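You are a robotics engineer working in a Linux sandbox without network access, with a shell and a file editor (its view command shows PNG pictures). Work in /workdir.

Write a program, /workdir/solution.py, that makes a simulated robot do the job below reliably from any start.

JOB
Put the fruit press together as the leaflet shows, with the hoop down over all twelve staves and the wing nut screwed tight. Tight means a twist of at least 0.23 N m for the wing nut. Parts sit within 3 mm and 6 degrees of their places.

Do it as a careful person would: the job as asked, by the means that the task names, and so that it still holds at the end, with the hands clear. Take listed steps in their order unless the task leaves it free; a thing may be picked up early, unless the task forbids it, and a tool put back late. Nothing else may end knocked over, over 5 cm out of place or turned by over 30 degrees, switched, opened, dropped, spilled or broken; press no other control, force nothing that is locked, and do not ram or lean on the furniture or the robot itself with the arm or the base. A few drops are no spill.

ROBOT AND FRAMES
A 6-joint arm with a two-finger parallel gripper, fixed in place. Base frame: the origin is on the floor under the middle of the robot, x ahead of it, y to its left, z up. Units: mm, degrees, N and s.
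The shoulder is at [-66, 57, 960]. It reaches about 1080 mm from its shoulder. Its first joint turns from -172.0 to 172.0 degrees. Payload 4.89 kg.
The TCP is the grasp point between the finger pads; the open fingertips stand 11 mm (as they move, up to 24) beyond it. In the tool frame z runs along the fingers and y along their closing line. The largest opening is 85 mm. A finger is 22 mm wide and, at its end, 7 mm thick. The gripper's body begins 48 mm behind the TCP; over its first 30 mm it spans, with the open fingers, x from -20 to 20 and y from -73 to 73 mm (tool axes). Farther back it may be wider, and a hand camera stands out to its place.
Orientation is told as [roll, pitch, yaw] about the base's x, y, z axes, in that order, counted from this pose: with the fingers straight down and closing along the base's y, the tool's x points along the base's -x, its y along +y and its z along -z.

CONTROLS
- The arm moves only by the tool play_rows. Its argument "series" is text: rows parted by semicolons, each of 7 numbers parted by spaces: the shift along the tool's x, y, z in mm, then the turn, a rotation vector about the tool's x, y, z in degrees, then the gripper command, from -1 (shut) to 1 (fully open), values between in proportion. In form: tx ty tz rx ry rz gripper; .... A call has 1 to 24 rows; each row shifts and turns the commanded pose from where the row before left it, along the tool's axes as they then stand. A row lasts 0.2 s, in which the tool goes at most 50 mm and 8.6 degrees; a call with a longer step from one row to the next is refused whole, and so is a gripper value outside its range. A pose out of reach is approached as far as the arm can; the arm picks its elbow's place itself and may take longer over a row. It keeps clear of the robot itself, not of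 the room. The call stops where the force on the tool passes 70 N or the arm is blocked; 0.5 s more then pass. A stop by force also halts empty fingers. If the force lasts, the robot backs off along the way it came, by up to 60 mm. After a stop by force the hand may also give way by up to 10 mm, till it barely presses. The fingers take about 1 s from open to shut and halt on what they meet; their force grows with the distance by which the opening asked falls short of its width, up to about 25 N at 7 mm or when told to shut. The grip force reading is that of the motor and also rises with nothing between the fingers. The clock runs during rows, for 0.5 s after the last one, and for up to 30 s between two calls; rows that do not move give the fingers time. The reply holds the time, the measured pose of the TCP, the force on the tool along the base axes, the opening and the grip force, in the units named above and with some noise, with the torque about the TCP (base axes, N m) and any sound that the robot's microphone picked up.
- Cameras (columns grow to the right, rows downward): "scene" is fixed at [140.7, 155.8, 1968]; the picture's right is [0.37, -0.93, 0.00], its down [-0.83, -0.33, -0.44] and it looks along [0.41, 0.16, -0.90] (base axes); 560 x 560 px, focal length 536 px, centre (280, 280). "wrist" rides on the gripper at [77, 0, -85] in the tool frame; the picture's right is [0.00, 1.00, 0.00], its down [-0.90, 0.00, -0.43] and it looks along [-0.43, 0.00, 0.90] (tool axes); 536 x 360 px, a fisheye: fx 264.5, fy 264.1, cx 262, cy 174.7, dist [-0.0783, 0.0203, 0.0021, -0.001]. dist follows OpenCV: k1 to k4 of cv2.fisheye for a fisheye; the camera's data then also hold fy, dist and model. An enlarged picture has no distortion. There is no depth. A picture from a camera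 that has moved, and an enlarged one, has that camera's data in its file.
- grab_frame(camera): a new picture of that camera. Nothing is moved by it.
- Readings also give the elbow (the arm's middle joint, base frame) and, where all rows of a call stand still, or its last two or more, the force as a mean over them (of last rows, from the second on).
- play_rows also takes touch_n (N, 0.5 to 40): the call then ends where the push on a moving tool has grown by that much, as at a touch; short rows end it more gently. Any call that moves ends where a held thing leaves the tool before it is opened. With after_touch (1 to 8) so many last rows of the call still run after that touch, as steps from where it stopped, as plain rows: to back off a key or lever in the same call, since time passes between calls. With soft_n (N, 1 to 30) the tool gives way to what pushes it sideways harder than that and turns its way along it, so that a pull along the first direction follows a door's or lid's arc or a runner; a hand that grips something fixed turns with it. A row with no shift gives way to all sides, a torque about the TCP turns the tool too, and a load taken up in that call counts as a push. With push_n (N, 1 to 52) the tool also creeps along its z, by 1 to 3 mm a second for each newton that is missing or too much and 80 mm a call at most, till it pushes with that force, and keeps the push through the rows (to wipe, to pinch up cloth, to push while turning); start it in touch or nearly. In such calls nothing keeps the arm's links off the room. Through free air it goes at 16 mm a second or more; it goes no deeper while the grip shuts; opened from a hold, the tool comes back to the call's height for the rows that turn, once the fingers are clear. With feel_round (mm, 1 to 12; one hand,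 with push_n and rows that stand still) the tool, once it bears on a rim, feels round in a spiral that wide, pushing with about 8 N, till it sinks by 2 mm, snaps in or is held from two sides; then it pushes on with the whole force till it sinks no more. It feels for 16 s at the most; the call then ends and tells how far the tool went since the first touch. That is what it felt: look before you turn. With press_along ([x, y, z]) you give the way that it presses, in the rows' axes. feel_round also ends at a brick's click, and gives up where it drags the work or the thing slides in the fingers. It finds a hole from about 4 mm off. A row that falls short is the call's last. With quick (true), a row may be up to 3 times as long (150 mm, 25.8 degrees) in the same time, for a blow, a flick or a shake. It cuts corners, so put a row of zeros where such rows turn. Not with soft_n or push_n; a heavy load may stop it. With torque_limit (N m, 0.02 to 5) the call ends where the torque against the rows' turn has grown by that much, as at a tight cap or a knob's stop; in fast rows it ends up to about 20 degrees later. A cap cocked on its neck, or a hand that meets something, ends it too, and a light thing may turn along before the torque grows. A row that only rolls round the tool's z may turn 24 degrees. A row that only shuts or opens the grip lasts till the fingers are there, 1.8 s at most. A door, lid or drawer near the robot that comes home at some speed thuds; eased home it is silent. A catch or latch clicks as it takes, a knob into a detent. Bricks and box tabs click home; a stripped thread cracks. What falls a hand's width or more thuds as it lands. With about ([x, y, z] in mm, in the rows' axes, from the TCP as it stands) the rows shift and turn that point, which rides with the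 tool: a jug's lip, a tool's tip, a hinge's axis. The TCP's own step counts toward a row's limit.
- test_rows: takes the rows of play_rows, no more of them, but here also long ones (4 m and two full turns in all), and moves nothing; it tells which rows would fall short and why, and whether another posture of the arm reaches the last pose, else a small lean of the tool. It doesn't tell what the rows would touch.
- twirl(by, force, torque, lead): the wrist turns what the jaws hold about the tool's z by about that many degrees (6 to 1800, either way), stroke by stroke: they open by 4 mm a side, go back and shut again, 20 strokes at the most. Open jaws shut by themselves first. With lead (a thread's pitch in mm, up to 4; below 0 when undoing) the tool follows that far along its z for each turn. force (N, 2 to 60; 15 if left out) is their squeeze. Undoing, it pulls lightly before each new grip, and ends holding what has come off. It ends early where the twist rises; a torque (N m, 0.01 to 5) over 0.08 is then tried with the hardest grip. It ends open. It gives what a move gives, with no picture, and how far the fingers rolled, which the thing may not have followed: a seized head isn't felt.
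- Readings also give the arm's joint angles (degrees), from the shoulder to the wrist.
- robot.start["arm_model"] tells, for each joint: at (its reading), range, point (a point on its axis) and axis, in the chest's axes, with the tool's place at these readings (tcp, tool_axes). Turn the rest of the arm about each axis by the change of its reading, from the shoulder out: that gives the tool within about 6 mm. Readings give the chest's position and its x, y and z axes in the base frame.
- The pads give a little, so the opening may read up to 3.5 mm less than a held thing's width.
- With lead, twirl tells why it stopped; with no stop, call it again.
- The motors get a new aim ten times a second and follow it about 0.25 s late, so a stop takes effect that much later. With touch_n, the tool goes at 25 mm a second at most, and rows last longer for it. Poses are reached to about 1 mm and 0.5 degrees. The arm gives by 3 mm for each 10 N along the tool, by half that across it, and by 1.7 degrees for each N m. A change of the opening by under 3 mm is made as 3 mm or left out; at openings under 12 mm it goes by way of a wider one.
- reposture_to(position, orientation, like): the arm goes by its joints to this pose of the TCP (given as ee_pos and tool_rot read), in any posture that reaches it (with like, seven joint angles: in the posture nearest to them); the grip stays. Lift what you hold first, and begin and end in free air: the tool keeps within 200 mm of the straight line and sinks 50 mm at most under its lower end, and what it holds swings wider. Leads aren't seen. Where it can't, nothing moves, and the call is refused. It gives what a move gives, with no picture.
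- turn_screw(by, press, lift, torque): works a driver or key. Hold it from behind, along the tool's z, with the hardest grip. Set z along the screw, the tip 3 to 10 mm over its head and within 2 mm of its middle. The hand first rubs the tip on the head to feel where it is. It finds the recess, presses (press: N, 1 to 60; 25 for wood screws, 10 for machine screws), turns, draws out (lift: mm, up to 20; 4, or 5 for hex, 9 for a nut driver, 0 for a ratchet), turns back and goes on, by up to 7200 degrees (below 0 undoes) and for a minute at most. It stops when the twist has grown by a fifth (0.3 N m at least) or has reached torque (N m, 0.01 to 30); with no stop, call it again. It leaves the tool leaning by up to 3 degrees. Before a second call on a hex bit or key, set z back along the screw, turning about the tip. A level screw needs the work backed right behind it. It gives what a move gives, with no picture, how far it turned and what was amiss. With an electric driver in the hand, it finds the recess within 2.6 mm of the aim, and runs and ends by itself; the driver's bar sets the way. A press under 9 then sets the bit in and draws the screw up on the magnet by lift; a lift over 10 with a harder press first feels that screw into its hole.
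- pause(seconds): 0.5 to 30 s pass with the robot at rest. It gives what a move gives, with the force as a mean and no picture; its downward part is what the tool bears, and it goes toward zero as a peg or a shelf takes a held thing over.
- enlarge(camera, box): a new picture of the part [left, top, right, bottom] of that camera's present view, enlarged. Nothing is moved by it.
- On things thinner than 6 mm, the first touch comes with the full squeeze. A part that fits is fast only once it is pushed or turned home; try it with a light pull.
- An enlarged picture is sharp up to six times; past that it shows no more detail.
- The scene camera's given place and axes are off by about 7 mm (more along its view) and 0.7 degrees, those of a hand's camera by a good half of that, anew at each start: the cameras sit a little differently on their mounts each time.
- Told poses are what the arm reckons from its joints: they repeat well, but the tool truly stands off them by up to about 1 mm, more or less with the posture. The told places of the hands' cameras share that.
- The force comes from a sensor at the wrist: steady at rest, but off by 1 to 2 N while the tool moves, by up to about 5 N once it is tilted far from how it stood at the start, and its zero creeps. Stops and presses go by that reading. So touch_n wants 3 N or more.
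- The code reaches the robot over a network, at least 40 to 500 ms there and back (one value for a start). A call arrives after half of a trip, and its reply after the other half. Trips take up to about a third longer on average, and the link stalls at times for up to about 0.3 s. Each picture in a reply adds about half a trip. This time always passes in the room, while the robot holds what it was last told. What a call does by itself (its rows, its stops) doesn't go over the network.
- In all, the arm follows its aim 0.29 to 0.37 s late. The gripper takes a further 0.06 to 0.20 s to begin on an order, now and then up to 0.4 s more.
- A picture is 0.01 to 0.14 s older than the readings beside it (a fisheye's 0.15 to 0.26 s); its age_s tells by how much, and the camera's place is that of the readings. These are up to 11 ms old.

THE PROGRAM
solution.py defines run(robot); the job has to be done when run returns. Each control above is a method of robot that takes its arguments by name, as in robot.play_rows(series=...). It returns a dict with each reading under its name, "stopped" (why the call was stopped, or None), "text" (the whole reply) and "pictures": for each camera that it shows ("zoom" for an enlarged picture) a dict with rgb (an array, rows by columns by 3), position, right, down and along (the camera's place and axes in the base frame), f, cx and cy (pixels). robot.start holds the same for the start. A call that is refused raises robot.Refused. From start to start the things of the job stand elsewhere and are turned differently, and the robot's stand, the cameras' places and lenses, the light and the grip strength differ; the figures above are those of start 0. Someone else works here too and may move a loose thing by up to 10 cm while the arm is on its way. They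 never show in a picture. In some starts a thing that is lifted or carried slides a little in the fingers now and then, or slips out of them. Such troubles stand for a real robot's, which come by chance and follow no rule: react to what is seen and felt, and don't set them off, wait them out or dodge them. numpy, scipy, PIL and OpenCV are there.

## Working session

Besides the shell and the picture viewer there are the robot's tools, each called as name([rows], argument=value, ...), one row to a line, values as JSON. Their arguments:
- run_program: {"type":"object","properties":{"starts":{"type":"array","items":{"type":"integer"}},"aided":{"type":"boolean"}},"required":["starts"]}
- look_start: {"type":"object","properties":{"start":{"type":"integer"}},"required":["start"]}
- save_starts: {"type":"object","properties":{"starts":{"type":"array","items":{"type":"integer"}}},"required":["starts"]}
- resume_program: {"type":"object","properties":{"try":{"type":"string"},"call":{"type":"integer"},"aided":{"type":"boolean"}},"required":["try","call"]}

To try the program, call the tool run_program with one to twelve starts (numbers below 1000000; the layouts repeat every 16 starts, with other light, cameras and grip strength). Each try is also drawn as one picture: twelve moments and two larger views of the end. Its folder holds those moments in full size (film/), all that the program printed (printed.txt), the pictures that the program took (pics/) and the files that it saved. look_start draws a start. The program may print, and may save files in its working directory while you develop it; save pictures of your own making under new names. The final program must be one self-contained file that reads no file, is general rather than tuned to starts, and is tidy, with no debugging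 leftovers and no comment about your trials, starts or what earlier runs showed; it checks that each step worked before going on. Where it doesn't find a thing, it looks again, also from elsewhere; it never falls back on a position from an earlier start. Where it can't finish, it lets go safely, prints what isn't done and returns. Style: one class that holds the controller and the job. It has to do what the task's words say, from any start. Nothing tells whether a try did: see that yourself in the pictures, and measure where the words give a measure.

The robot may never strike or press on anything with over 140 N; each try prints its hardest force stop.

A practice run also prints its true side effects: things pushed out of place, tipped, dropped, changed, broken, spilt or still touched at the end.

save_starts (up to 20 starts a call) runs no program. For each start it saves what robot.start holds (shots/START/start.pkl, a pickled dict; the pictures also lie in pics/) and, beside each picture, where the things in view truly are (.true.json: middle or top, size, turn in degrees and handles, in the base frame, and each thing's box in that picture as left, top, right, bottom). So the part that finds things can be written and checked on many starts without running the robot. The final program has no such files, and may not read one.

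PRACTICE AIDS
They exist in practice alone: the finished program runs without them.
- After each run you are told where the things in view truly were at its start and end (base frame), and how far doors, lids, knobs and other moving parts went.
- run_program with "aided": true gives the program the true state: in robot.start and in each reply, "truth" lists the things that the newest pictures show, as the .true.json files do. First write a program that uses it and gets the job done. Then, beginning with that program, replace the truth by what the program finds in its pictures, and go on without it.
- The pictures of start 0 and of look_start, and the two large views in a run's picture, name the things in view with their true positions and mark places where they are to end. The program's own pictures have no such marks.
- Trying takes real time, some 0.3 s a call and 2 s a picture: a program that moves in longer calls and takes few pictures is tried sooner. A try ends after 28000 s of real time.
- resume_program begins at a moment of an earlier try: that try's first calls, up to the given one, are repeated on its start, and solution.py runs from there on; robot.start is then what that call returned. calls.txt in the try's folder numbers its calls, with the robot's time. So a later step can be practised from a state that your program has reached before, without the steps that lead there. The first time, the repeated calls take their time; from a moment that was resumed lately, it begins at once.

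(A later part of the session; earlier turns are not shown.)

View /workdir/work/v.png

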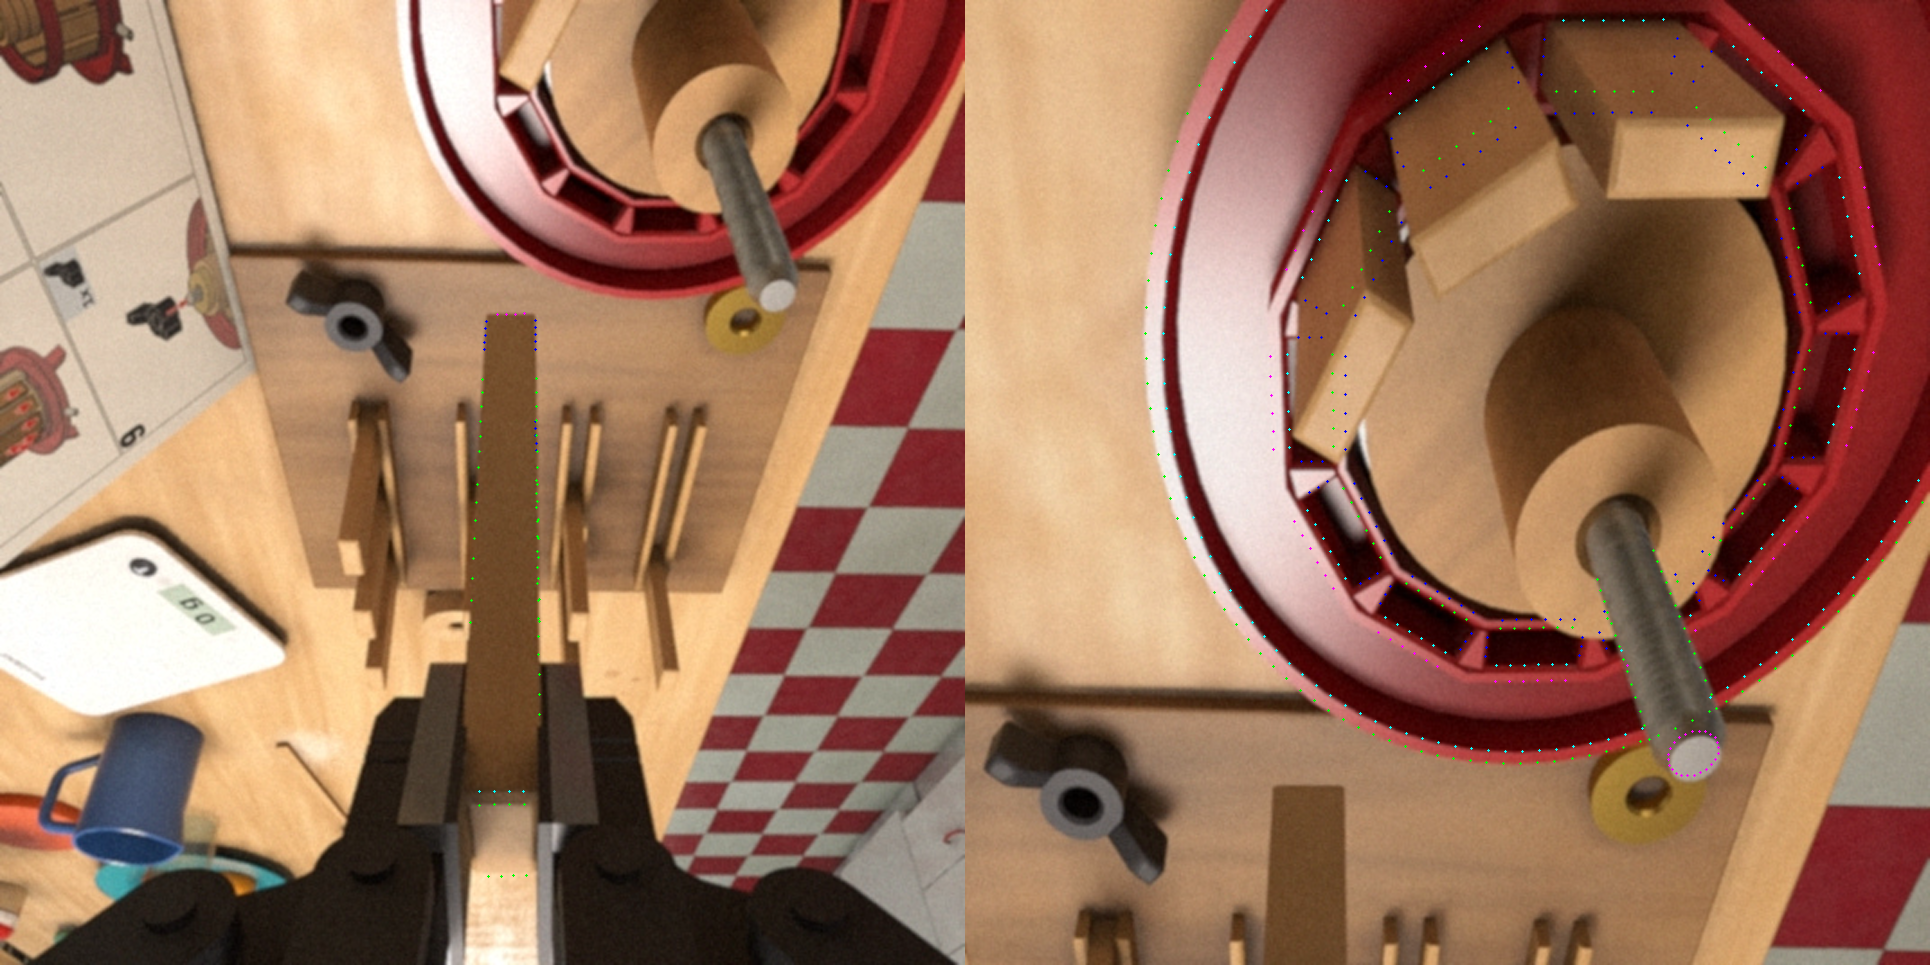

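```bash
cd /workdir && wc -l src/*.py && ls work runs | head -150
```

```text
  628 src/a_vision.py
 1069 src/b_robot.py
  132 src/dev.py
 1829 total
runs:
002_start11
003_start11
004_start8
005_start8
007_start2
008_start0
008_start1
008_start14
009_start0
010_start0
011_start0
012_start0
013_start0
014_start1
015_start1
016_start1
017_start0
018_start15
018_start5
018_start6
018_start9
019_start15
020_start101
020_start102
020_start105
020_start111
021_start102
022_start101
022_start105
022_start111
022_start112
022_start113
022_start114
022_start115
022_start119
023_start10
023_start12
023_start13
023_start3
023_start4
023_start7
024_start201
024_start202
024_start204
024_start206
024_start211
024_start215
025_start204
026_start204
027_start127
027_start129
027_start130
027_start132
027_start138
027_start141
028_start304
028_start305
028_start307
028_start310
028_start312
028_start315
029_start401
029_start402
029_start403
029_start406
029_start408
029_start413
030_start400
030_start404
030_start405
030_start407
030_start409
030_start410
030_start411
030_start412
031_start405
032_start404
032_start405
033_start404

work:
b_robot_v1.py
ba.py
base.py
build.py
c28.py
c28v.py
d127.pkl
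drops.py
drops2.py
dv.py
dv2.py
dv3.py
e.py
e1.py
e2.py
e30.py
e31.py
e32.py
e40.py
e41.py
e42.py
e43.py
e50.py
e51.py
e52.py
e53.py
e54.py
ed.py
ell.py
fall.py
fit.py
hunt.pkl
inh.py
inh2.py
inh3.py
inject.py
l0.png
l1.png
l2.png
l3.png
lf.py
lf2.py
loc.py
m0.png
m1.png
m1.py
m2.png
m2.py
m3.png
m3.py
main_a.py
main_b.py
main_c.py
mont.py
nutpose.pkl
o1.txt
o2.txt
off.py
off2.py
ov.py
probes.py
rec.sh
selfcol.pkl
show.py
src_022
src_023b
src_024
src_027
```

```bash
cd /workdir && sed -n 1,420p src/b_robot.py
```

```text
# --------------------------------------------------------------------------- hand and arm

DOWNWARD = np.diag([-1.0, 1.0, -1.0])
OPEN = 85.0


def pointing(yaw, tilt):
    """The tool's axes: fingers down, the hand leaning by tilt to its camera's side, which is -x
    at yaw 0."""
    return turn([0, 0, yaw]) @ turn([0, -tilt, 0]) @ DOWNWARD


def fingertip(width):
    """How far the fingertips stand beyond the TCP."""
    return np.sqrt(57.5 ** 2 - (width / 2 - 5.5) ** 2) - 33


@lru_cache(maxsize=None)
def hand_solids(width):
    half, tip = width / 2, fingertip(width)
    crank = np.radians(30) - np.arcsin((half - 5.5) / 57.5)
    knuckle = np.array([30.6 + 32 * np.cos(crank), -84 + 32 * np.sin(crank)])
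    finger = [(-11, 11, half, half + 7.5, tip - 38, tip), (-11, 11, half, half + 14, tip - 45, tip - 16),
              (-14, 14, half + 2, half + 31, tip - 58, tip - 33), (-14, 14, 25, knuckle[0], -92, -72)]
    finger += [(-14, 14, y - 7, y + 7, z - 7, z + 7)
               for y, z in np.linspace(knuckle, [half + 25.5, tip - 52], 5)]
    finger += [(-20, 20, y - 6, y + 6, z - 7, z + 7)
               for y, z in np.linspace([12.7, -78], [half + 7, tip - 45], 5)]
    return finger + [(x0, x1, -y1, -y0, z0, z1) for x0, x1, y0, y1, z0, z1 in finger] + [
        (-20, 20, -32, 32, -80, -52), (0, 38, -242, -75), (62, 103, -14, 14, -116, -76),
        (30, 70, -14, 14, -135, -100), (-70, -38, -15, 15, -128, -88)]


@lru_cache(maxsize=None)
def hand_skin(width):
    return skin(hand_solids(width), 9.0)


def read_arm(start):
    """The arm's joints, without the one that does not move."""
    model = {name: np.array(value) for name, value in start["arm_model"].items()}
    moving = np.linalg.norm(model["axis"], axis=1) > 0.5
    return SimpleNamespace(
        chest=frame(start["chest position"], np.array(start["chest axes"]).T), moving=moving,
        at=model["at"][moving], points=model["point"][moving], axes=model["axis"][moving],
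        limits=model["range"][moving] + [14, -14], tool=frame(model["tcp"], model["tool_axes"].T))


def chain(arm, angles):
    """The joints' points and axes and the tool's pose at these angles."""
    pose, points, axes = arm.chest, [], []
    for point, axis, angle in zip(arm.points, arm.axes, angles - arm.at):
        points.append(carry(pose, point))
        axes.append(pose[:3, :3] @ axis)
        rotation = turn(axis * angle)
        pose = pose @ frame(point - rotation @ point, rotation)
    return np.array(points), np.array(axes), pose @ arm.tool


def polar(arm, point):
    """A point's distance and bearing from the arm's first axis."""
    x, y = np.asarray(point)[:2] - carry(arm.chest, arm.points[0])[:2]
    return np.hypot(x, y), np.degrees(np.arctan2(y, x))


def wrist_yaw(arm, pose):
    """The tool's yaw, counted so that the last joint stays within its range."""
    neutral = polar(arm, pose[:3, 3])[1] - 15
    return neutral + wrap(yaw_of(pose) - neutral)


def comfortable(angles):
    """Whether the wrist is well away from being straight and the elbow from the robot's body behind it."""
    return 30 < abs(angles[4]) < 150 and angles[1] > np.interp(angles[0], [8, 22, 30, 40, 70, 100],
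                                                               [-95, -55, -26, -17, -13, -4])


def posture(arm, pose):
    """The joint angles that reach the pose well within their ranges, or None."""
    home = arm.chest @ arm.tool
    swing = polar(arm, pose[:3, 3])[1] - polar(arm, home[:3, 3])[1]
    angles = arm.at + [swing, 0, 0, 0, 0, swing - wrist_yaw(arm, pose) + wrist_yaw(arm, home)]
    for _ in range(14):
        points, axes, tool = chain(arm, angles)
        miss = np.r_[pose[:3, 3] - tool[:3, 3], 5 * turn_vector(pose[:3, :3] @ tool[:3, :3].T)]
        if np.linalg.norm(miss) < 1:
            return angles if comfortable(angles) else None
        slopes = np.c_[np.radians(np.cross(axes, tool[:3, 3] - points)), 5 * axes]
        step = np.linalg.solve(slopes @ slopes.T + 0.02 * np.eye(6), slopes @ miss)
        angles = np.clip(angles + step / max(1, np.abs(step).max() / 25), *arm.limits.T)
    return None


def wrist_points(arm, angles):
    """Points along the middle of the forearm and the wrist."""
    points, axes, _ = chain(arm, angles)
    corners = [*points[2:5], points[5] - 100 * axes[5]]
    return np.vstack([np.linspace(a, b, 6) for a, b in zip(corners, corners[1:])])


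def keep_shoulder_off(arm, edge):
    """Limits the first joint, so that the shoulder's housing stays short of the table's edge at x."""
    reach = (edge - 15 - carry(arm.chest, arm.points[0])[0]) / 190
    arm.limits[0, 0] = -np.degrees(np.arcsin(np.clip(reach, 0.58, 1)))


def steps_between(start, goal, length, angle):
    """Poses from start to goal in a straight line, no farther apart than this length and angle."""
    shift, twist = goal[:3, 3] - start[:3, 3], turn_vector(start[:3, :3].T @ goal[:3, :3])
    count = int(max(np.linalg.norm(shift) / length, np.linalg.norm(twist) / angle)) + 1
    return [frame(start[:3, 3] + shift * i / count, start[:3, :3] @ turn(twist * i / count))
            for i in range(1, count + 1)]


def series(start, poses, opening):
    """The rows that lead from start through the poses."""
    changes = [inverse(before) @ after for before, after in zip([start, *poses], poses)]
    rows = [[*change[:3, 3], *turn_vector(change[:3, :3]), 2 * opening / OPEN - 1] for change in changes]
    return "; ".join(" ".join(f"{value:.4f}" for value in row) for row in rows)


# ---------------------------------------------------------------------------------- the job

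def grips(width, opening, height, tilts, yaws=range(0, 360, 15), back=0.0, side=0.0):
    """Ways to hold a part, each with the tool's pose on it. They are given by the part's width,
    the opening on the way to it, the height of the fingers' lowest corner over its underside, the
    hand's tilts and yaws, and how far the fingertips stand from its axis, away from the camera
    and along the closing line."""
    found = []
    for yaw, tilt in product(yaws, tilts):
        rotation = pointing(0, tilt)
        tips = np.array([back, side, height + 11 * abs(np.sin(np.radians(tilt)))])
        pose = upright([0, 0, 0], yaw) @ frame(tips - fingertip(width) * rotation[:, 2], rotation)
        found.append(SimpleNamespace(width=width, opening=opening, pose=pose))
    return found


@lru_cache(maxsize=None)
def righting_grips(kind):
    """Ways to hold a fallen part by which it can be stood up; a stave is taken near either end."""
    def above(level, grips):
        return [grip for grip in grips if carry(grip.pose, hand_skin(grip.opening))[:, 2].min() > level]

    found = []
    if kind != "stave":
        width, height, side = {"strainer": (24, 5.5, 0), "ram": (42, 65, 0), "hoop": (5, 16.5, 71.5),
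                               "block": (54, 2, 0), "washer": (40, 1.5, 0), "nut": (66, 14, 0)}[kind]
        yaws = (75, 90, 105, 255, 270, 285) if kind == "nut" else range(0, 360, 15)
        for tilt in (-72, -58, -45, 35, 45, 58, 72):
            found += grips(width, width + 16, height, [tilt], yaws, 4 * np.sign(tilt), side)
        return above(0, found)
    for (width, depth, yaws), (reach, play), height, tilt in product(
            ((26, 10, (90, 270)), (10, 26, (0, 180))), ((9, 14), (7, 7)), (50, 75), range(-75, 61, 15)):
        back = np.sign(tilt) * (reach - depth / 2 - 11 * np.cos(np.radians(tilt)))
        found += above(22, grips(width, width + play, height, [tilt], yaws, back))
    return found + [SimpleNamespace(width=grip.width, opening=grip.opening, pose=overturned(kind) @ grip.pose)
                    for grip in found]


def step(name, kind, seat, entry, grips, spare=None):
    """A step of the leaflet: the part's seat on the pan, the height at which it is threaded, its grips
    and spare ones for a seat that those do not reach. The nut comes to rest on the thread, over its seat."""
    return SimpleNamespace(name=name, kind=kind, seat=seat, entry=entry, grips=grips, spare=spare or grips,
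                           rest=seat[2, 3] + 9.5 * (kind == "nut"),
                           yaws=yaw_of(seat) + np.arange(0, 360, 180 if kind == "stave" else 15))


def leaflet():
    def on_spindle(name, kind, z, grips):
        return step(name, kind, upright([0, 0, z]), SPINDLE_TOP, grips)

    steps = [on_spindle("strainer disc", "strainer", PAN_FLOOR, grips(24, 44, 5.5, (40,), back=5)),
             on_spindle("ram", "ram", 45, grips(42, 62, 65, (30, 35), back=5))]
    for i in range(12):
        seat = upright([0, 0, 0], 90 + 30 * i) @ upright([SOCKET_RADIUS, 0, PAN_FLOOR], 90)
        steps.append(step(f"stave {i + 1}", "stave", seat, SOCKET_TOP,
                          *(grips(10, 28, 80, [25 * side], (0, 180), back=5 * side) for side in (1, -1))))
    steps.append(step("hoop", "hoop", upright([0, 0, 134]), 147, grips(5, 20, 16.5, (0, 10), side=71.5)))
    for i, tilts in enumerate([(28, 35), (10, 25, 35), (10, 25, 35)]):
        steps.append(on_spindle(f"block {i + 1}", "block", 135 + 18 * i, grips(54, 70, 2, tilts, back=7)))
    steps.append(on_spindle("washer", "washer", 189, grips(40, 56, 1.5, (0, 10, 25))))
    steps.append(on_spindle("wing nut", "nut", 199, grips(28, 44, 4, (0, 8, 15, 25), (0, 28, 152, 180, 208, 332))))
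    return steps


def loose_part(kind, pose, score=1.0, stray=False):
    """A thing that is not part of the press yet. A stray one may lie any way, and on other things."""
    return SimpleNamespace(kind=kind, pose=pose, score=score, stray=stray)


def middle_of(part):
    return carry(part.pose, [0, 0, SHAPES[part.kind].height / 2])


@lru_cache(maxsize=None)
def part_skin(kind):
    return skin(SHAPES[kind].solids, 5)


def surface(kind, pose):
    return carry(pose, part_skin(kind))


def gap_around(part, bodies):
    """How far the part stays from the bodies; below zero, how far it reaches into them."""
    gap = distance(bodies, surface(part.kind, part.pose)).min()
    if part.kind == "stave":
        gap = min(gap, distance(bodies, carry(part.pose, np.linspace([0, 0, 5], [0, 0, 100], 20))).min() - 4.6)
    return gap


def fallen(part):
    return lean_of(part.pose) > (8 if part.kind == "stave" else 35)


def hover(part, grip):
    """The tool's pose from which it comes down to the grip, square to the closing line."""
    goal = part.pose @ grip.pose
    way = np.array([0, 0, 1]) - goal[2, 1] * goal[:3, 1]
    depth = surface(part.kind, part.pose)[:, 2].max() - carry(goal, hand_skin(grip.width))[:, 2].min()
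    return shifted(goal, way / way[2] * (depth + (90 if fallen(part) else 22)))


def overlap(part, other):
    """Whether two parts would be in the same place."""
    if part.stray or other.stray:
        return np.linalg.norm(middle_of(part) - middle_of(other)) < 12
    return apart(part.pose, other.pose) < 0.6 * (SHAPES[part.kind].radius + SHAPES[other.kind].radius)


def wall(foot, lean, half_width, height):
    """A body that leans back from a line on the table, as the leaflet does."""
    return foot @ frame(rotation=turn([0, lean, 0])), [(0, 200, -half_width, half_width, -100, height)]


SURE, SEEN, LIKELY = 0.55, 0.42, 0.32
CRAMPED = 1000
TIGHT = 0.45
PROBES = np.array([(0, 0), (-1, 0), (0, 0), (1, 0), (0, -1), (0, 1), (-2, 0), (2, 0), (0, 0), (-3, 0), (3, 0)])
SMALL = ("block", "washer", "nut")


class Stuck(Exception):
    """The job cannot go on."""


class Slipped(Exception):
    """The held part has left the fingers."""


class FruitPress:
    """Drives the robot and assembles the press."""

    def __init__(self, robot):
        self.robot = robot
        self.arm = read_arm(robot.start)
        keep_shoulder_off(self.arm, 0)
        self.note(robot.start)
        self.aim, self.opening = self.tool, OPEN
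        self.lens = make_view(robot.start["pictures"]["wrist"])
        self.camera = inverse(self.tool) @ self.lens.told
        self.mount = np.zeros(6)
        self.level = self.arm.chest[2, 3] - 60
        self.pan = None
        self.steps = leaflet()
        self.loose, self.seated = [], []
        self.boards, self.table, self.leaflet = [], [], []
        self.spills, self.failures = [], []
        self.hunts = 0
        self.stave_aim = np.array([-0.5, -0.2])
        self.held = None

    # ------------------------------------------------------------------------------ motion

    def note(self, reply):
        rotation = Rotation.from_euler("xyz", reply["tool_rot"], degrees=True).as_matrix()
        self.tool = frame(reply["ee_pos"], rotation @ DOWNWARD)
        self.width = reply["gripper_width"]
        self.force, self.moment = np.array(reply["force"]), np.array(reply["moment"])
        self.angles = np.array(reply["joint angles"])[self.arm.moving]

    def play(self, poses, **options):
        """Moves through the poses; tells whether the last one was reached."""
        for first in range(0, len(poses), 24):
            batch = poses[first:first + 24]
            reply = self.robot.play_rows(series=series(self.aim, batch, self.opening), **options)
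            self.aim = batch[-1]
            self.note(reply)
            short = reply["stopped"] or np.linalg.norm(self.tool[:3, 3] - self.aim[:3, 3]) > 8
            if short:
                self.aim = self.tool
            if self.held and self.width < 0.6 * self.held.width:
                self.held, self.opening = None, self.held.grip.opening
                raise Slipped
            if short:
                return False
        return True

    def go(self, *goals, stride=35.0, **options):
        """Moves in straight lines through the goals and comes to rest."""
        poses = []
        for start, goal in zip([self.aim, *goals], goals):
            poses += steps_between(start, goal, stride, 8.0)
        return self.play(poses + [goals[-1]] * 2, **options)

    def set_jaws(self, opening):
        self.opening = opening
        self.play([self.aim] * 3)

    def within_reach(self, pose):
        """The nearest pose on the same bearing that the arm reaches."""
        radius, bearing = polar(self.arm, pose[:3, 3])
        way = turn([0, 0, bearing]) @ [np.sign(500 - radius), 0, 0]
        for length in range(0, 400, 15):
            if posture(self.arm, shifted(pose, way * length)) is not None:
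                return shifted(pose, way * length)
        return pose

    def overhead(self, pose):
        """The pose raised till the hand and what it holds pass over the spindle and the leaflet."""
        points = np.vstack([hand_skin(10), surface(self.held.kind, self.held.pose) if self.held else hand_skin(OPEN)])
        pose = shifted(pose, [0, 0, max(self.level + SPINDLE_TOP + 20 - carry(pose, points)[:, 2].min(), 0)])
        while distance(self.leaflet, carry(pose, points)).min() < 25:
            pose = shifted(pose, [0, 0, 15])
        return pose

    def route(self, goal, *onward):
        """A way up, across over everything and down to the goal, from which the arm gets on to
        the onward poses as well; None if there is none."""
        rise, fall = (self.within_reach(self.overhead(pose)) for pose in (self.aim, goal))
        first, last = posture(self.arm, rise), posture(self.arm, fall)
        if last is None:
            return None
        first = self.angles if first is None else first
        count = int(max(apart(rise, fall) / 100, np.abs(last - first).max() / 23)) + 1
        for bulge in (0, 12, 25) if count > 1 else (0,):
            across = [first + share * (last - first) + bulge * np.sin(np.pi * share) * np.array([0, 1, -1, 0, 0, 0])
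                      for share in np.arange(1, count) / count]
            way = [rise, *(self.within_reach(self.overhead(chain(self.arm, angles)[2])) for angles in across),
                   fall, goal]
            if "would fall short" not in self.robot.test_rows(series=series(self.aim, [*way, *onward], OPEN)):
                return way
        return None

    def travel(self, plans):
        """Takes the first plan that the arm can follow. A plan is a goal and poses that have to be
        within reach from there. Returns the plan's number once at its goal, else None."""
        for number, plan in enumerate(islice(plans, 24)):
            way = self.route(*plan)
            if way:
                return number if self.go(*way, stride=40.0) else None
        return None

    # ------------------------------------------------------------------------------ seeing

    def look(self, point, radius):
        """An enlarged picture of the surroundings of a point."""
        camera = nudged(self.tool @ self.camera, self.mount)
        half = max(45.0, self.lens.f * np.arctan(radius / np.linalg.norm(point - camera[:3, 3])))
        size = np.array(self.lens.rgb.shape[1::-1])
        middle = np.clip(project(self.lens, point, camera), 0, size)
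        box = np.r_[np.maximum(middle - half, 0), np.minimum(middle + half, size)]
        picture = self.robot.enlarge(camera="wrist", box=[int(v) for v in box])["pictures"]["zoom"]
        return make_view(picture, self.mount, [(self.tool, hand_solids(round(self.width)))])

    def vantages(self, point, away, slant, swing, aside):
        """Poses from which the camera sees the point, best first. It comes from the robot's side,
        swung round from there and slanting as asked, as far as the arm's reach allows."""
        bearing, sight = polar(self.arm, point)[1] + swing, turn([0, -18, 0])[:, 2]
        point = point + turn([0, 0, bearing]) @ [0, aside, 0]
        options = product(range(-10, 50, 5), range(-90, 91, 30))
        for other, veer in sorted(options, key=lambda option: abs(option[0] - slant) + 0.7 * abs(option[1])):
            rotation = pointing(bearing + veer, other - 18)
            pose = self.overhead(frame(point - rotation @ (self.camera[:3, 3] + away * sight), rotation))
            if posture(self.arm, pose) is not None:
                yield [pose]

    def view_of(self, point, radius, away, slant=10, swing=0, aside=0):
        self.travel(self.vantages(point, away, slant, swing, aside))
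        if not self.held and self.opening < OPEN:
            self.set_jaws(OPEN)
        view = self.look(point, radius)
        view.spot, view.half = point, radius
        return view

    def press_bodies(self):
        bodies = [(self.pan, SHAPES["pan"].solids + SHAPES["spout"].solids)]
        return bodies + [(self.pan @ done.seat, SHAPES[done.kind].solids) for done in self.seated]

    def bodies(self, without=None):
        """The press, the rack's rails and the loose parts."""
        rails = [(board.pose, SHAPES[board.kind].solids[1:]) for board in self.boards if board is not without]
        return self.press_bodies() + rails + [(part.pose, SHAPES[part.kind].solids)
                                              for part in self.loose if part is not without]

    def slabs(self):
        """The two boards as bodies."""
        return [(board.pose, SHAPES[board.kind].solids[:1]) for board in self.boards]

    # ----------------------------------------------------------------------------- the pan

    def spot_pan(self, view, centre, half, levels, others=()):
        """The pan's likeliest pose in one view, with its support."""
        options = [(0.0, None)]
        for _, rough in scan(view, "pan", centre, half, levels, YAWS["pan"], pixel=2.5, count=2):
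            nearby = rough[2, 3] + np.array([-6, 0, 6])
            for _, pose in scan(view, "pan", rough[:3, 3], 8, nearby, YAWS["pan"], count=1):
                bodies = [(pose @ seat, solids) for seat, solids in others]
                pose = fit([view], "pan", pose, [3, 3, 6, 0, 0, 3], bodies)
                options.append((support([view], "pan", pose, bodies), pose))
        return max(options, key=lambda option: option[0])

    def calibrate(self, rough):
        """Measures the pan and the camera's mount from all round; tells whether the views agree."""
        views, poses = [], []
        for stand in ((330, 10, -75), (300, 15, -20, -150), (260, 35, -10), (300, 15, 20, 150), (280, 25, 70)):
            view = self.view_of(carry(rough, [0, 0, 70]), 140, *stand)
            score, pose = self.spot_pan(view, rough[:3, 3], 110, [rough[2, 3]])
```

```bash
cd /workdir && sed -n 420,760p src/b_robot.py
```

```text
            score, pose = self.spot_pan(view, rough[:3, 3], 110, [rough[2, 3]])
            if score > SEEN:
                views, poses, rough = views + [view], poses + [pose], pose
        if len(views) < 4:
            return False
        slopes = np.vstack([np.c_[np.eye(3), -view.told[:3, :3]] for view in views] + [0.2 * np.eye(6)[3:]])
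        places = np.r_[np.concatenate([pose[:3, 3] for pose in poses]), np.zeros(3)]
        solution = np.linalg.lstsq(slopes, places, rcond=None)[0]
        mount = np.r_[solution[3:], np.zeros(3)]
        for view in views:
            view.pose = nudged(view.told, mount)
        pan = fit(views, "pan", upright(solution[:3], yaw_of(rough)), [3, 3, 5, 0, 0, 3],
                  reaches=(2.0, 1.4, 1.0, 0.7, 0.5), mount=mount)
        if min(support([view], "pan", pan) for view in views) < SEEN:
            return False
        self.mount, self.level = mount, pan[2, 3]
        self.pan = max((pan @ upright([0, 0, 0], angle) for angle in range(0, 360, 30)),
                       key=lambda pose: support(views, "spout", pose))
        self.leaflet = [wall(frame(pan[:3, 3] + [130, 0, 0]), 20, 225, 300)]
        keep_shoulder_off(self.arm, pan[0, 3] - 235)
        return True

    def find_pan(self):
        for x, y in ((500, 250), (500, -100), (450, 600), (320, 250), (680, 250), (680, -100), (650, 550)):
            spot = carry(self.arm.chest, [x, y, self.level - self.arm.chest[2, 3]])
            view = self.view_of(spot, 300, 440)
            score, rough = self.spot_pan(view, spot, 220, self.level + np.arange(-60, 61, 12))
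            if score > SEEN and (self.calibrate(rough) or self.calibrate(rough)):
                return
        raise Stuck("the pan was not found")

    def hiding_pan(self):
        """What may hide the pan: the seated parts and the held one."""
        held = [(self.tool @ self.held.pose, SHAPES[self.held.kind].solids)] if self.held else []
        return self.press_bodies()[1:] + held

    def track_pan(self, view):
        """Measures the pan anew; tells whether the view shows it where it was."""
        expected = upright([*self.pan[:2, 3], self.level], yaw_of(self.pan))
        score, pose = refine([view], "pan", expected, [1.5, 1.5, 0.3, 0, 0, 0.8], self.hiding_pan())
        if score > SEEN:
            self.pan = pose
        return score > SEEN

    def refind_pan(self):
        """Finds the pan after it was moved, and returns the view that shows it."""
        seated = [(done.seat, SHAPES[done.kind].solids) for done in self.seated]
        for swing in (0, 60, -60, 30):
            view = self.view_of(carry(self.pan, [0, 0, 60]), 240, 420, 10, swing)
            score, pose = self.spot_pan(view, self.pan[:3, 3], 130, [self.level], seated)
            if score > LIKELY:
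                self.pan = max((upright([*pose[:2, 3], self.level], yaw_of(pose) + angle)
                                for angle in range(0, 360, 30)),
                               key=lambda pan: support([view], "spout", pan)
                               - abs(wrap(yaw_of(pan) - yaw_of(self.pan))) / 200)
                if self.track_pan(view):
                    return view
        raise Stuck("the pan is no longer to be seen")

    # ---------------------------------------------------------------------- the loose parts

    def rests(self, part, bodies=()):
        """Whether the part would rest on the table, a board or one of the bodies, and reach into none."""
        return not self.table or abs(gap_around(part, [*self.table, *self.slabs(), *bodies])) < 4

    def refit(self, views, kind, pose, others):
        """The support and pose of a part near this pose: on the table, on a board or, if it is
        small, leaning on a board's edge."""
        twist = 4 if kind in YAWS else 0
        flat = [upright([*pose[:2, 3], self.level + rise], yaw_of(pose)) for rise in (0, BOARD, BOARD / 2)]
        starts = [start for start in flat[:2] if self.rests(loose_part(kind, start))] or flat[:2]
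        score, found = max((refine(views, kind, start, [2.5, 2.5, 0.4, 0, 0, twist], others, tries=1)
                            for start in starts), key=lambda option: option[0])
        leans = lean_of(pose) > 3
        if kind in SMALL and (leans or score < 0.7):
            rival, leaning = refine(views, kind, pose if leans else flat[2], [2, 2, 2, 8, 8, twist],
                                    others, np.array([0, 0, SHAPES[kind].height]))
            if lean_of(leaning) > 5 and rival > score + (0.06 if len(views) > 1 or not leans else -0.2):
                return rival, leaning
        return score, found

    def showing(self, views, part):
        """Those of the views that have enough of the part in sight."""
        return [view for view in views if len(outline(view, part.kind, part.pose, self.bodies(part))[0]) > 25]

    def remeasure(self, part, views):
        """Measures a part anew; returns False if the views should show it there, and do not."""
        views, others = self.showing(views, part), self.bodies(part)
        if not views:
            return True
        if part.stray:
            score, pose = refine(views, part.kind, part.pose, [1, 1, 1, 1, 1, 2 * (part.kind in YAWS)], others,
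                                 np.array([0, 0, SHAPES[part.kind].height / 2]))
        else:
            score, pose = self.refit(views, part.kind, part.pose, others)
        if score > LIKELY:
            part.pose = pose
        return score > LIKELY

    def known(self, kind):
        return [part for part in self.loose if part.kind == kind]

    def forget(self, *parts):
        self.loose = [other for other in self.loose if all(other is not part for part in parts)]

    def failed_on(self, part):
        """The tool's poses in the failed attempts at a part in this place."""
        return [tool for place, tool in self.failures if np.linalg.norm(place - middle_of(part)) < 12]

    def missing(self, kind):
        """Whether fewer loose parts of this kind are known than are still needed."""
        return len(self.known(kind)) < sum(step.kind == kind for step in self.steps[len(self.seated):])

    def admit(self, parts, least):
        """Notes the best of these finds as far as they are missing and can lie where they seem to."""
        for part in sorted(parts, key=lambda part: 0.05 * len(self.failed_on(part)) - part.score):
            if (part.score > least and self.missing(part.kind) and len(self.failed_on(part)) < 7
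                    and not any(overlap(other, part) for other in self.loose)
                    and self.rests(part, self.bodies() + self.leaflet if part.stray else ())):
                self.loose.append(part)

    def standing(self, views, kinds):
        """The parts of these kinds that seem to stand on the table or on a board, as two views
        show them. A single kind is searched for more keenly."""
        press, found, keen = self.press_bodies(), [], len(kinds) == 1
        for kind in kinds:
            guesses = [loose_part(kind, pose, score) for view in views for score, pose in scan(
                view, kind, view.spot, view.half, self.level + np.array([0, BOARD]), YAWS.get(kind, (0.0,)),
                count=24 if keen else 6) if score > (0.28 if keen else 0.38) and apart(pose, self.pan) > 100]
            tried = []
            for guess in sorted(guesses, key=lambda guess: -guess.score):
                showing = [view for view in views if len(outline(view, kind, guess.pose, press)[0]) > 15
                           and apart(frame(view.spot), guess.pose) < 1.2 * view.half]
                taken = any(part.score > SURE and overlap(part, guess) for part in found + self.loose)
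                if len(showing) > 1 and not taken and len(tried) < 40 and all(
                        apart(guess.pose, pose) > 5 for pose in tried):
                    tried.append(guess.pose)
                    guess.score, guess.pose = self.refit(showing, kind, guess.pose, press)
                    found.append(guess)
        return found

    def strays(self, views, kind):
        """The parts of this kind that seem to lie any way round the spot that the views look at."""
        low, high, others = views[0].spot - [230, 230, 24], views[0].spot + [230, 230, 220], self.bodies() + self.leaflet
        found = find_staves(views, low, high, others) if kind == "stave" else find_rounds(views, kind, low, high, others)
        return [loose_part(kind, pose, score, True) for score, pose in found]

    def sweep(self, forward, swing):
        """Views of the table to both sides of the pan."""
        spots = [self.pan[:3, 3] + [forward - 20, side, 0] for side in np.arange(-440, 500, 155)]
        if self.tool[1, 3] > self.pan[1, 3]:
            spots.reverse()
        return [self.view_of(spot, 240, 400, 5, swing) for spot in spots]

    def find_rack(self, views):
        """The pose of the rack, found by the staves that stand in it, or None."""
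        self.admit(self.standing(views, ["stave"]), LIKELY)
        staves, self.loose = [part.pose for part in self.loose], []
        if len(staves) < 6:
            return None
        inner = min(staves, key=lambda pose: sum(apart(pose, other) for other in staves))
        options = []
        for slot in RACK_SLOTS:
            score, rack = refine(views, "rack", upright(np.r_[inner[:2, 3], self.level + BOARD] - slot),
                                 [1.5, 1.5, 0, 0, 0, 0.7], tries=1)
            filled = sum(apart(rack @ frame(place), pose) < 5 for place in RACK_SLOTS for pose in staves)
            options.append((score + 0.02 * filled, rack))
        score, rack = max(options, key=lambda option: option[0])
        return rack if score > 0.45 else None

    def survey(self):
        """Finds the rack, the board, the leaflet and the table's edges, which go with it, and the parts."""
        for stand in ((0, 0), (60, 40), (-60, -40)):
            views = self.sweep(*stand)
            rack = self.find_rack(views)
            if rack is not None:
                break
        else:
            raise Stuck("the rack of staves was not found")
        self.boards = [loose_part("rack", rack), loose_part("board", rack @ frame([0, -580, 0]))]
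        self.table = [(rack, [(-181, 900, -750, 900, -100, -BOARD)])]
        self.leaflet = [wall(rack @ frame([147, -301, -BOARD]), 30, 211, 300)]
        keep_shoulder_off(self.arm, rack[0, 3] - 202)
        self.loose = [loose_part("stave", rack @ upright(slot, 90)) for slot in RACK_SLOTS]
        self.admit(self.standing(views, list(filter(self.missing, SHAPES))), LIKELY)

    def hunt(self, place):
        """Looks from all round at a place where parts may have been moved or have fallen."""
        self.hunts += 1
        spot, swing = np.r_[place[:2], self.level + 20], wrap(23 * self.hunts, 60)
        views = [self.view_of(spot, 200, 380, slant, swing + veer)
                 for slant, veer in ((30, -80), (30, 0), (0, 0), (30, 80))]
        if apart(self.pan, frame(spot)) < 200 and not self.track_pan(views[2]):
            self.refind_pan()
        for board in self.boards:
            score, pose = refine(views, board.kind, board.pose, [3, 3, 0, 0, 0, 1], self.bodies(board))
            if score > LIKELY and apart(board.pose, frame(spot)) < 200:
                board.pose = pose
        self.forget(*(part for part in self.loose
                      if apart(part.pose, frame(spot)) < 170 and not self.remeasure(part, views)))
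        for kind in filter(self.missing, SHAPES):
            standing = self.standing(views, [kind])
            self.admit(standing, SURE)
            if self.missing(kind):
                self.admit(self.strays(views, kind), SEEN - 0.06 * (kind == "nut"))
                self.admit(standing, LIKELY)

    def search(self, kind):
        """The known loose parts of this kind. While there is none, it hunts ever more widely."""
        for forward in (0, 110, -70):
            for place in [*self.spills[::-1], *self.pan[:3, 3] + [(forward, y, 0) for y in (200, -200, 0, 400, -400)]]:
                if self.known(kind):
                    return self.known(kind)
                self.hunt(place)
        raise Stuck(f"no {kind} was found")

    def review(self, part):
        """Looks at a part and at its neighbours, and searches for those that have moved. Returns
        the view if the part is where it was."""
        view = self.view_of(middle_of(part), 110 if part.kind == "stave" else 190, 330)
        near = [other for other in self.loose if other is part or (
            other.kind != "stave" and not other.stray and apart(other.pose, part.pose) < view.half)]
        gone = [other for other in near if not self.remeasure(other, [view])]
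        if apart(self.pan, part.pose) < view.half + 40 and not self.track_pan(view):
            self.refind_pan()
        self.lose(*gone)
        return view if any(other is part for other in self.loose) else None

    def lose(self, *parts):
        """Gives up what is known of these parts, and looks for them anew."""
        self.forget(*parts)
        for part in parts:
            self.failures.append((middle_of(part), self.aim))
            if self.missing(part.kind):
                self.hunt(middle_of(part))

    # ------------------------------------------------------------------------------ picking

    def room(self, tool, opening, bodies, floor):
        """How far the hand and the wrist stay from the bodies; minus infinity if the arm does not
        reach the pose, or the fingers would go below the floor."""
        hand = carry(tool, hand_skin(opening))
        angles = posture(self.arm, tool) if hand[:, 2].min() > floor - 1 else None
        if angles is None:
            return -np.inf
        bodies = [body for body in bodies if apart(body[0], tool) < 380] + self.leaflet
        wrist, back = wrist_points(self.arm, angles), hand[hand_skin(opening)[:, 2] < -50]
        return min(distance(bodies, hand).min(), back[:, 2].min() - floor,
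                   min(distance(bodies, wrist).min(), wrist[:, 2].min() - floor) - 58)

    def awkwardness(self, start, goal, opening, bodies, floor):
        """Small for a way down with room around it, on which the hand comes from the robot's side."""
        room = np.inf
        for pose in [goal, *steps_between(goal, start, 50, 8)]:
            room = room if room == -np.inf else min(room, self.room(pose, opening, bodies, floor))
        return CRAMPED * (room < -1) + 3 * max(0, 18 - room) + 0.1 * (180 - lean_of(goal)) \
            + 0.06 * abs(wrap(yaw_of(goal) - 0.7 * polar(self.arm, goal[:3, 3])[1]))

    def obstacles(self, part):
        """What the hand has to keep off when it takes this part, and the level on which that lies.
        What stands behind the leaflet's line is not known, so the hand stays before it."""
        points = surface(part.kind, part.pose)
        floor = points[:, 2].min()
        line = max(self.leaflet[0][0][0, 3] + 3, points[:, 0].max() + 8)
        behind = wall(frame([line, part.pose[1, 3], self.level]), 20, 2000, 600)
        return self.bodies(part) + [behind] + (self.slabs() if floor < self.level + 4 else []), floor

    def rate(self, part, grips):
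        """The grips that the arm can take on the part and their costs, best first. Grips like
        those that have failed on it count as worse."""
        bodies, floor = self.obstacles(part)
        options = []
        for grip in grips:
            goal = part.pose @ grip.pose
            if abs(goal[2, 1]) < 0.57 and lean_of(goal) > 120:
                alike = sum((np.abs(np.diag(goal.T @ tool))[1:3] > [0.9, 0.98]).sum() for tool in self.failed_on(part))
                cost = self.awkwardness(hover(part, grip), goal, grip.opening, bodies, floor)
                cost += 20 * max(0, 1.5 - self.room(goal, grip.width, bodies, floor)) if part.stray else 0
                options.append((cost + 50 * alike + 15 * (grip.opening - grip.width < 10), grip))
        return sorted((option for option in options if option[0] < np.inf), key=lambda option: option[0])

    def take(self, part, grips, views=()):
        """Goes over the part, measures it from there and grasps it by the first of the grips that
        the arm reaches; tells whether it is in the hand."""
        self.opening = grips[0].opening if grips else OPEN
        chosen = self.travel([hover(part, grip), part.pose @ grip.pose] for grip in grips)
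        if chosen is not None:
            before, model = part.pose, SHAPES[part.kind]
            view = self.look(middle_of(part), max(model.radius, model.height / 2) + 20)
            if self.remeasure(part, [*views, view]) and (
                    not self.showing([view], part) or support([view], part.kind, part.pose, self.bodies(part)) > LIKELY):
                if np.linalg.norm(turn_vector(before[:3, :3].T @ part.pose[:3, :3])) > 12:
                    return False
                if self.grasp(part, grips[chosen]):
                    return True
        self.lose(part)
        return False

    def grasp(self, part, grip):
        """Comes down on the part, grips and lifts it; tells whether it is in the hand."""
        goal, start = part.pose @ grip.pose, hover(part, grip)
        self.opening = grip.opening
        self.go(start)
        if not self.go(goal, touch_n=5) and self.tool[2, 3] < goal[2, 3] + 4:
            self.go(shifted(self.aim, [0, 0, 2]))
        if self.tool[2, 3] < goal[2, 3] + 6.5:
            self.set_jaws(0)
            if abs(self.width - grip.width + 1) < 3.5:
                taken = inverse(self.tool) @ part.pose
                taken = taken if taken[2, 2] < 0 else taken @ overturned(part.kind)
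                self.held = SimpleNamespace(kind=part.kind, pose=taken, taken=taken, width=self.width, grip=grip)
                self.forget(part)
                if self.go(start, touch_n=12 if fallen(part) else 40):
                    return True
                self.held = None
            self.set_jaws(grip.opening)
        self.go(start, stride=12)
        return False

    def roomier(self, part):
        """The shift that slides a part over the table to where it has most room around and above
        it, or None if that gains little."""
        bodies, floor = self.obstacles(part)

        def gaps(shift):
            return [gap_around(loose_part(part.kind, shifted(part.pose, shift + [0, 0, z])), bodies + self.leaflet)
                    for z in (0, 25, 50)]

        here = gaps(np.zeros(3))
        best, merit = None, min(here) + 5
        for angle in range(0, 360, 15) if floor < self.level + BOARD + 4 else ():
            for length in range(8, 130, 8):
                shift = turn([0, 0, angle]) @ [length, 0, 0]
                there, below = gaps(shift), np.r_[(middle_of(part) + shift)[:2], self.level - 45]
                if there[0] < min(here[0], 0) - 1.5:
                    break
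                if min(*there, 40) - 0.05 * length > merit and distance(self.table, below) < -35:
                    best, merit = shift, min(*there, 40) - 0.05 * length
        return best

    def drag(self, part):
```

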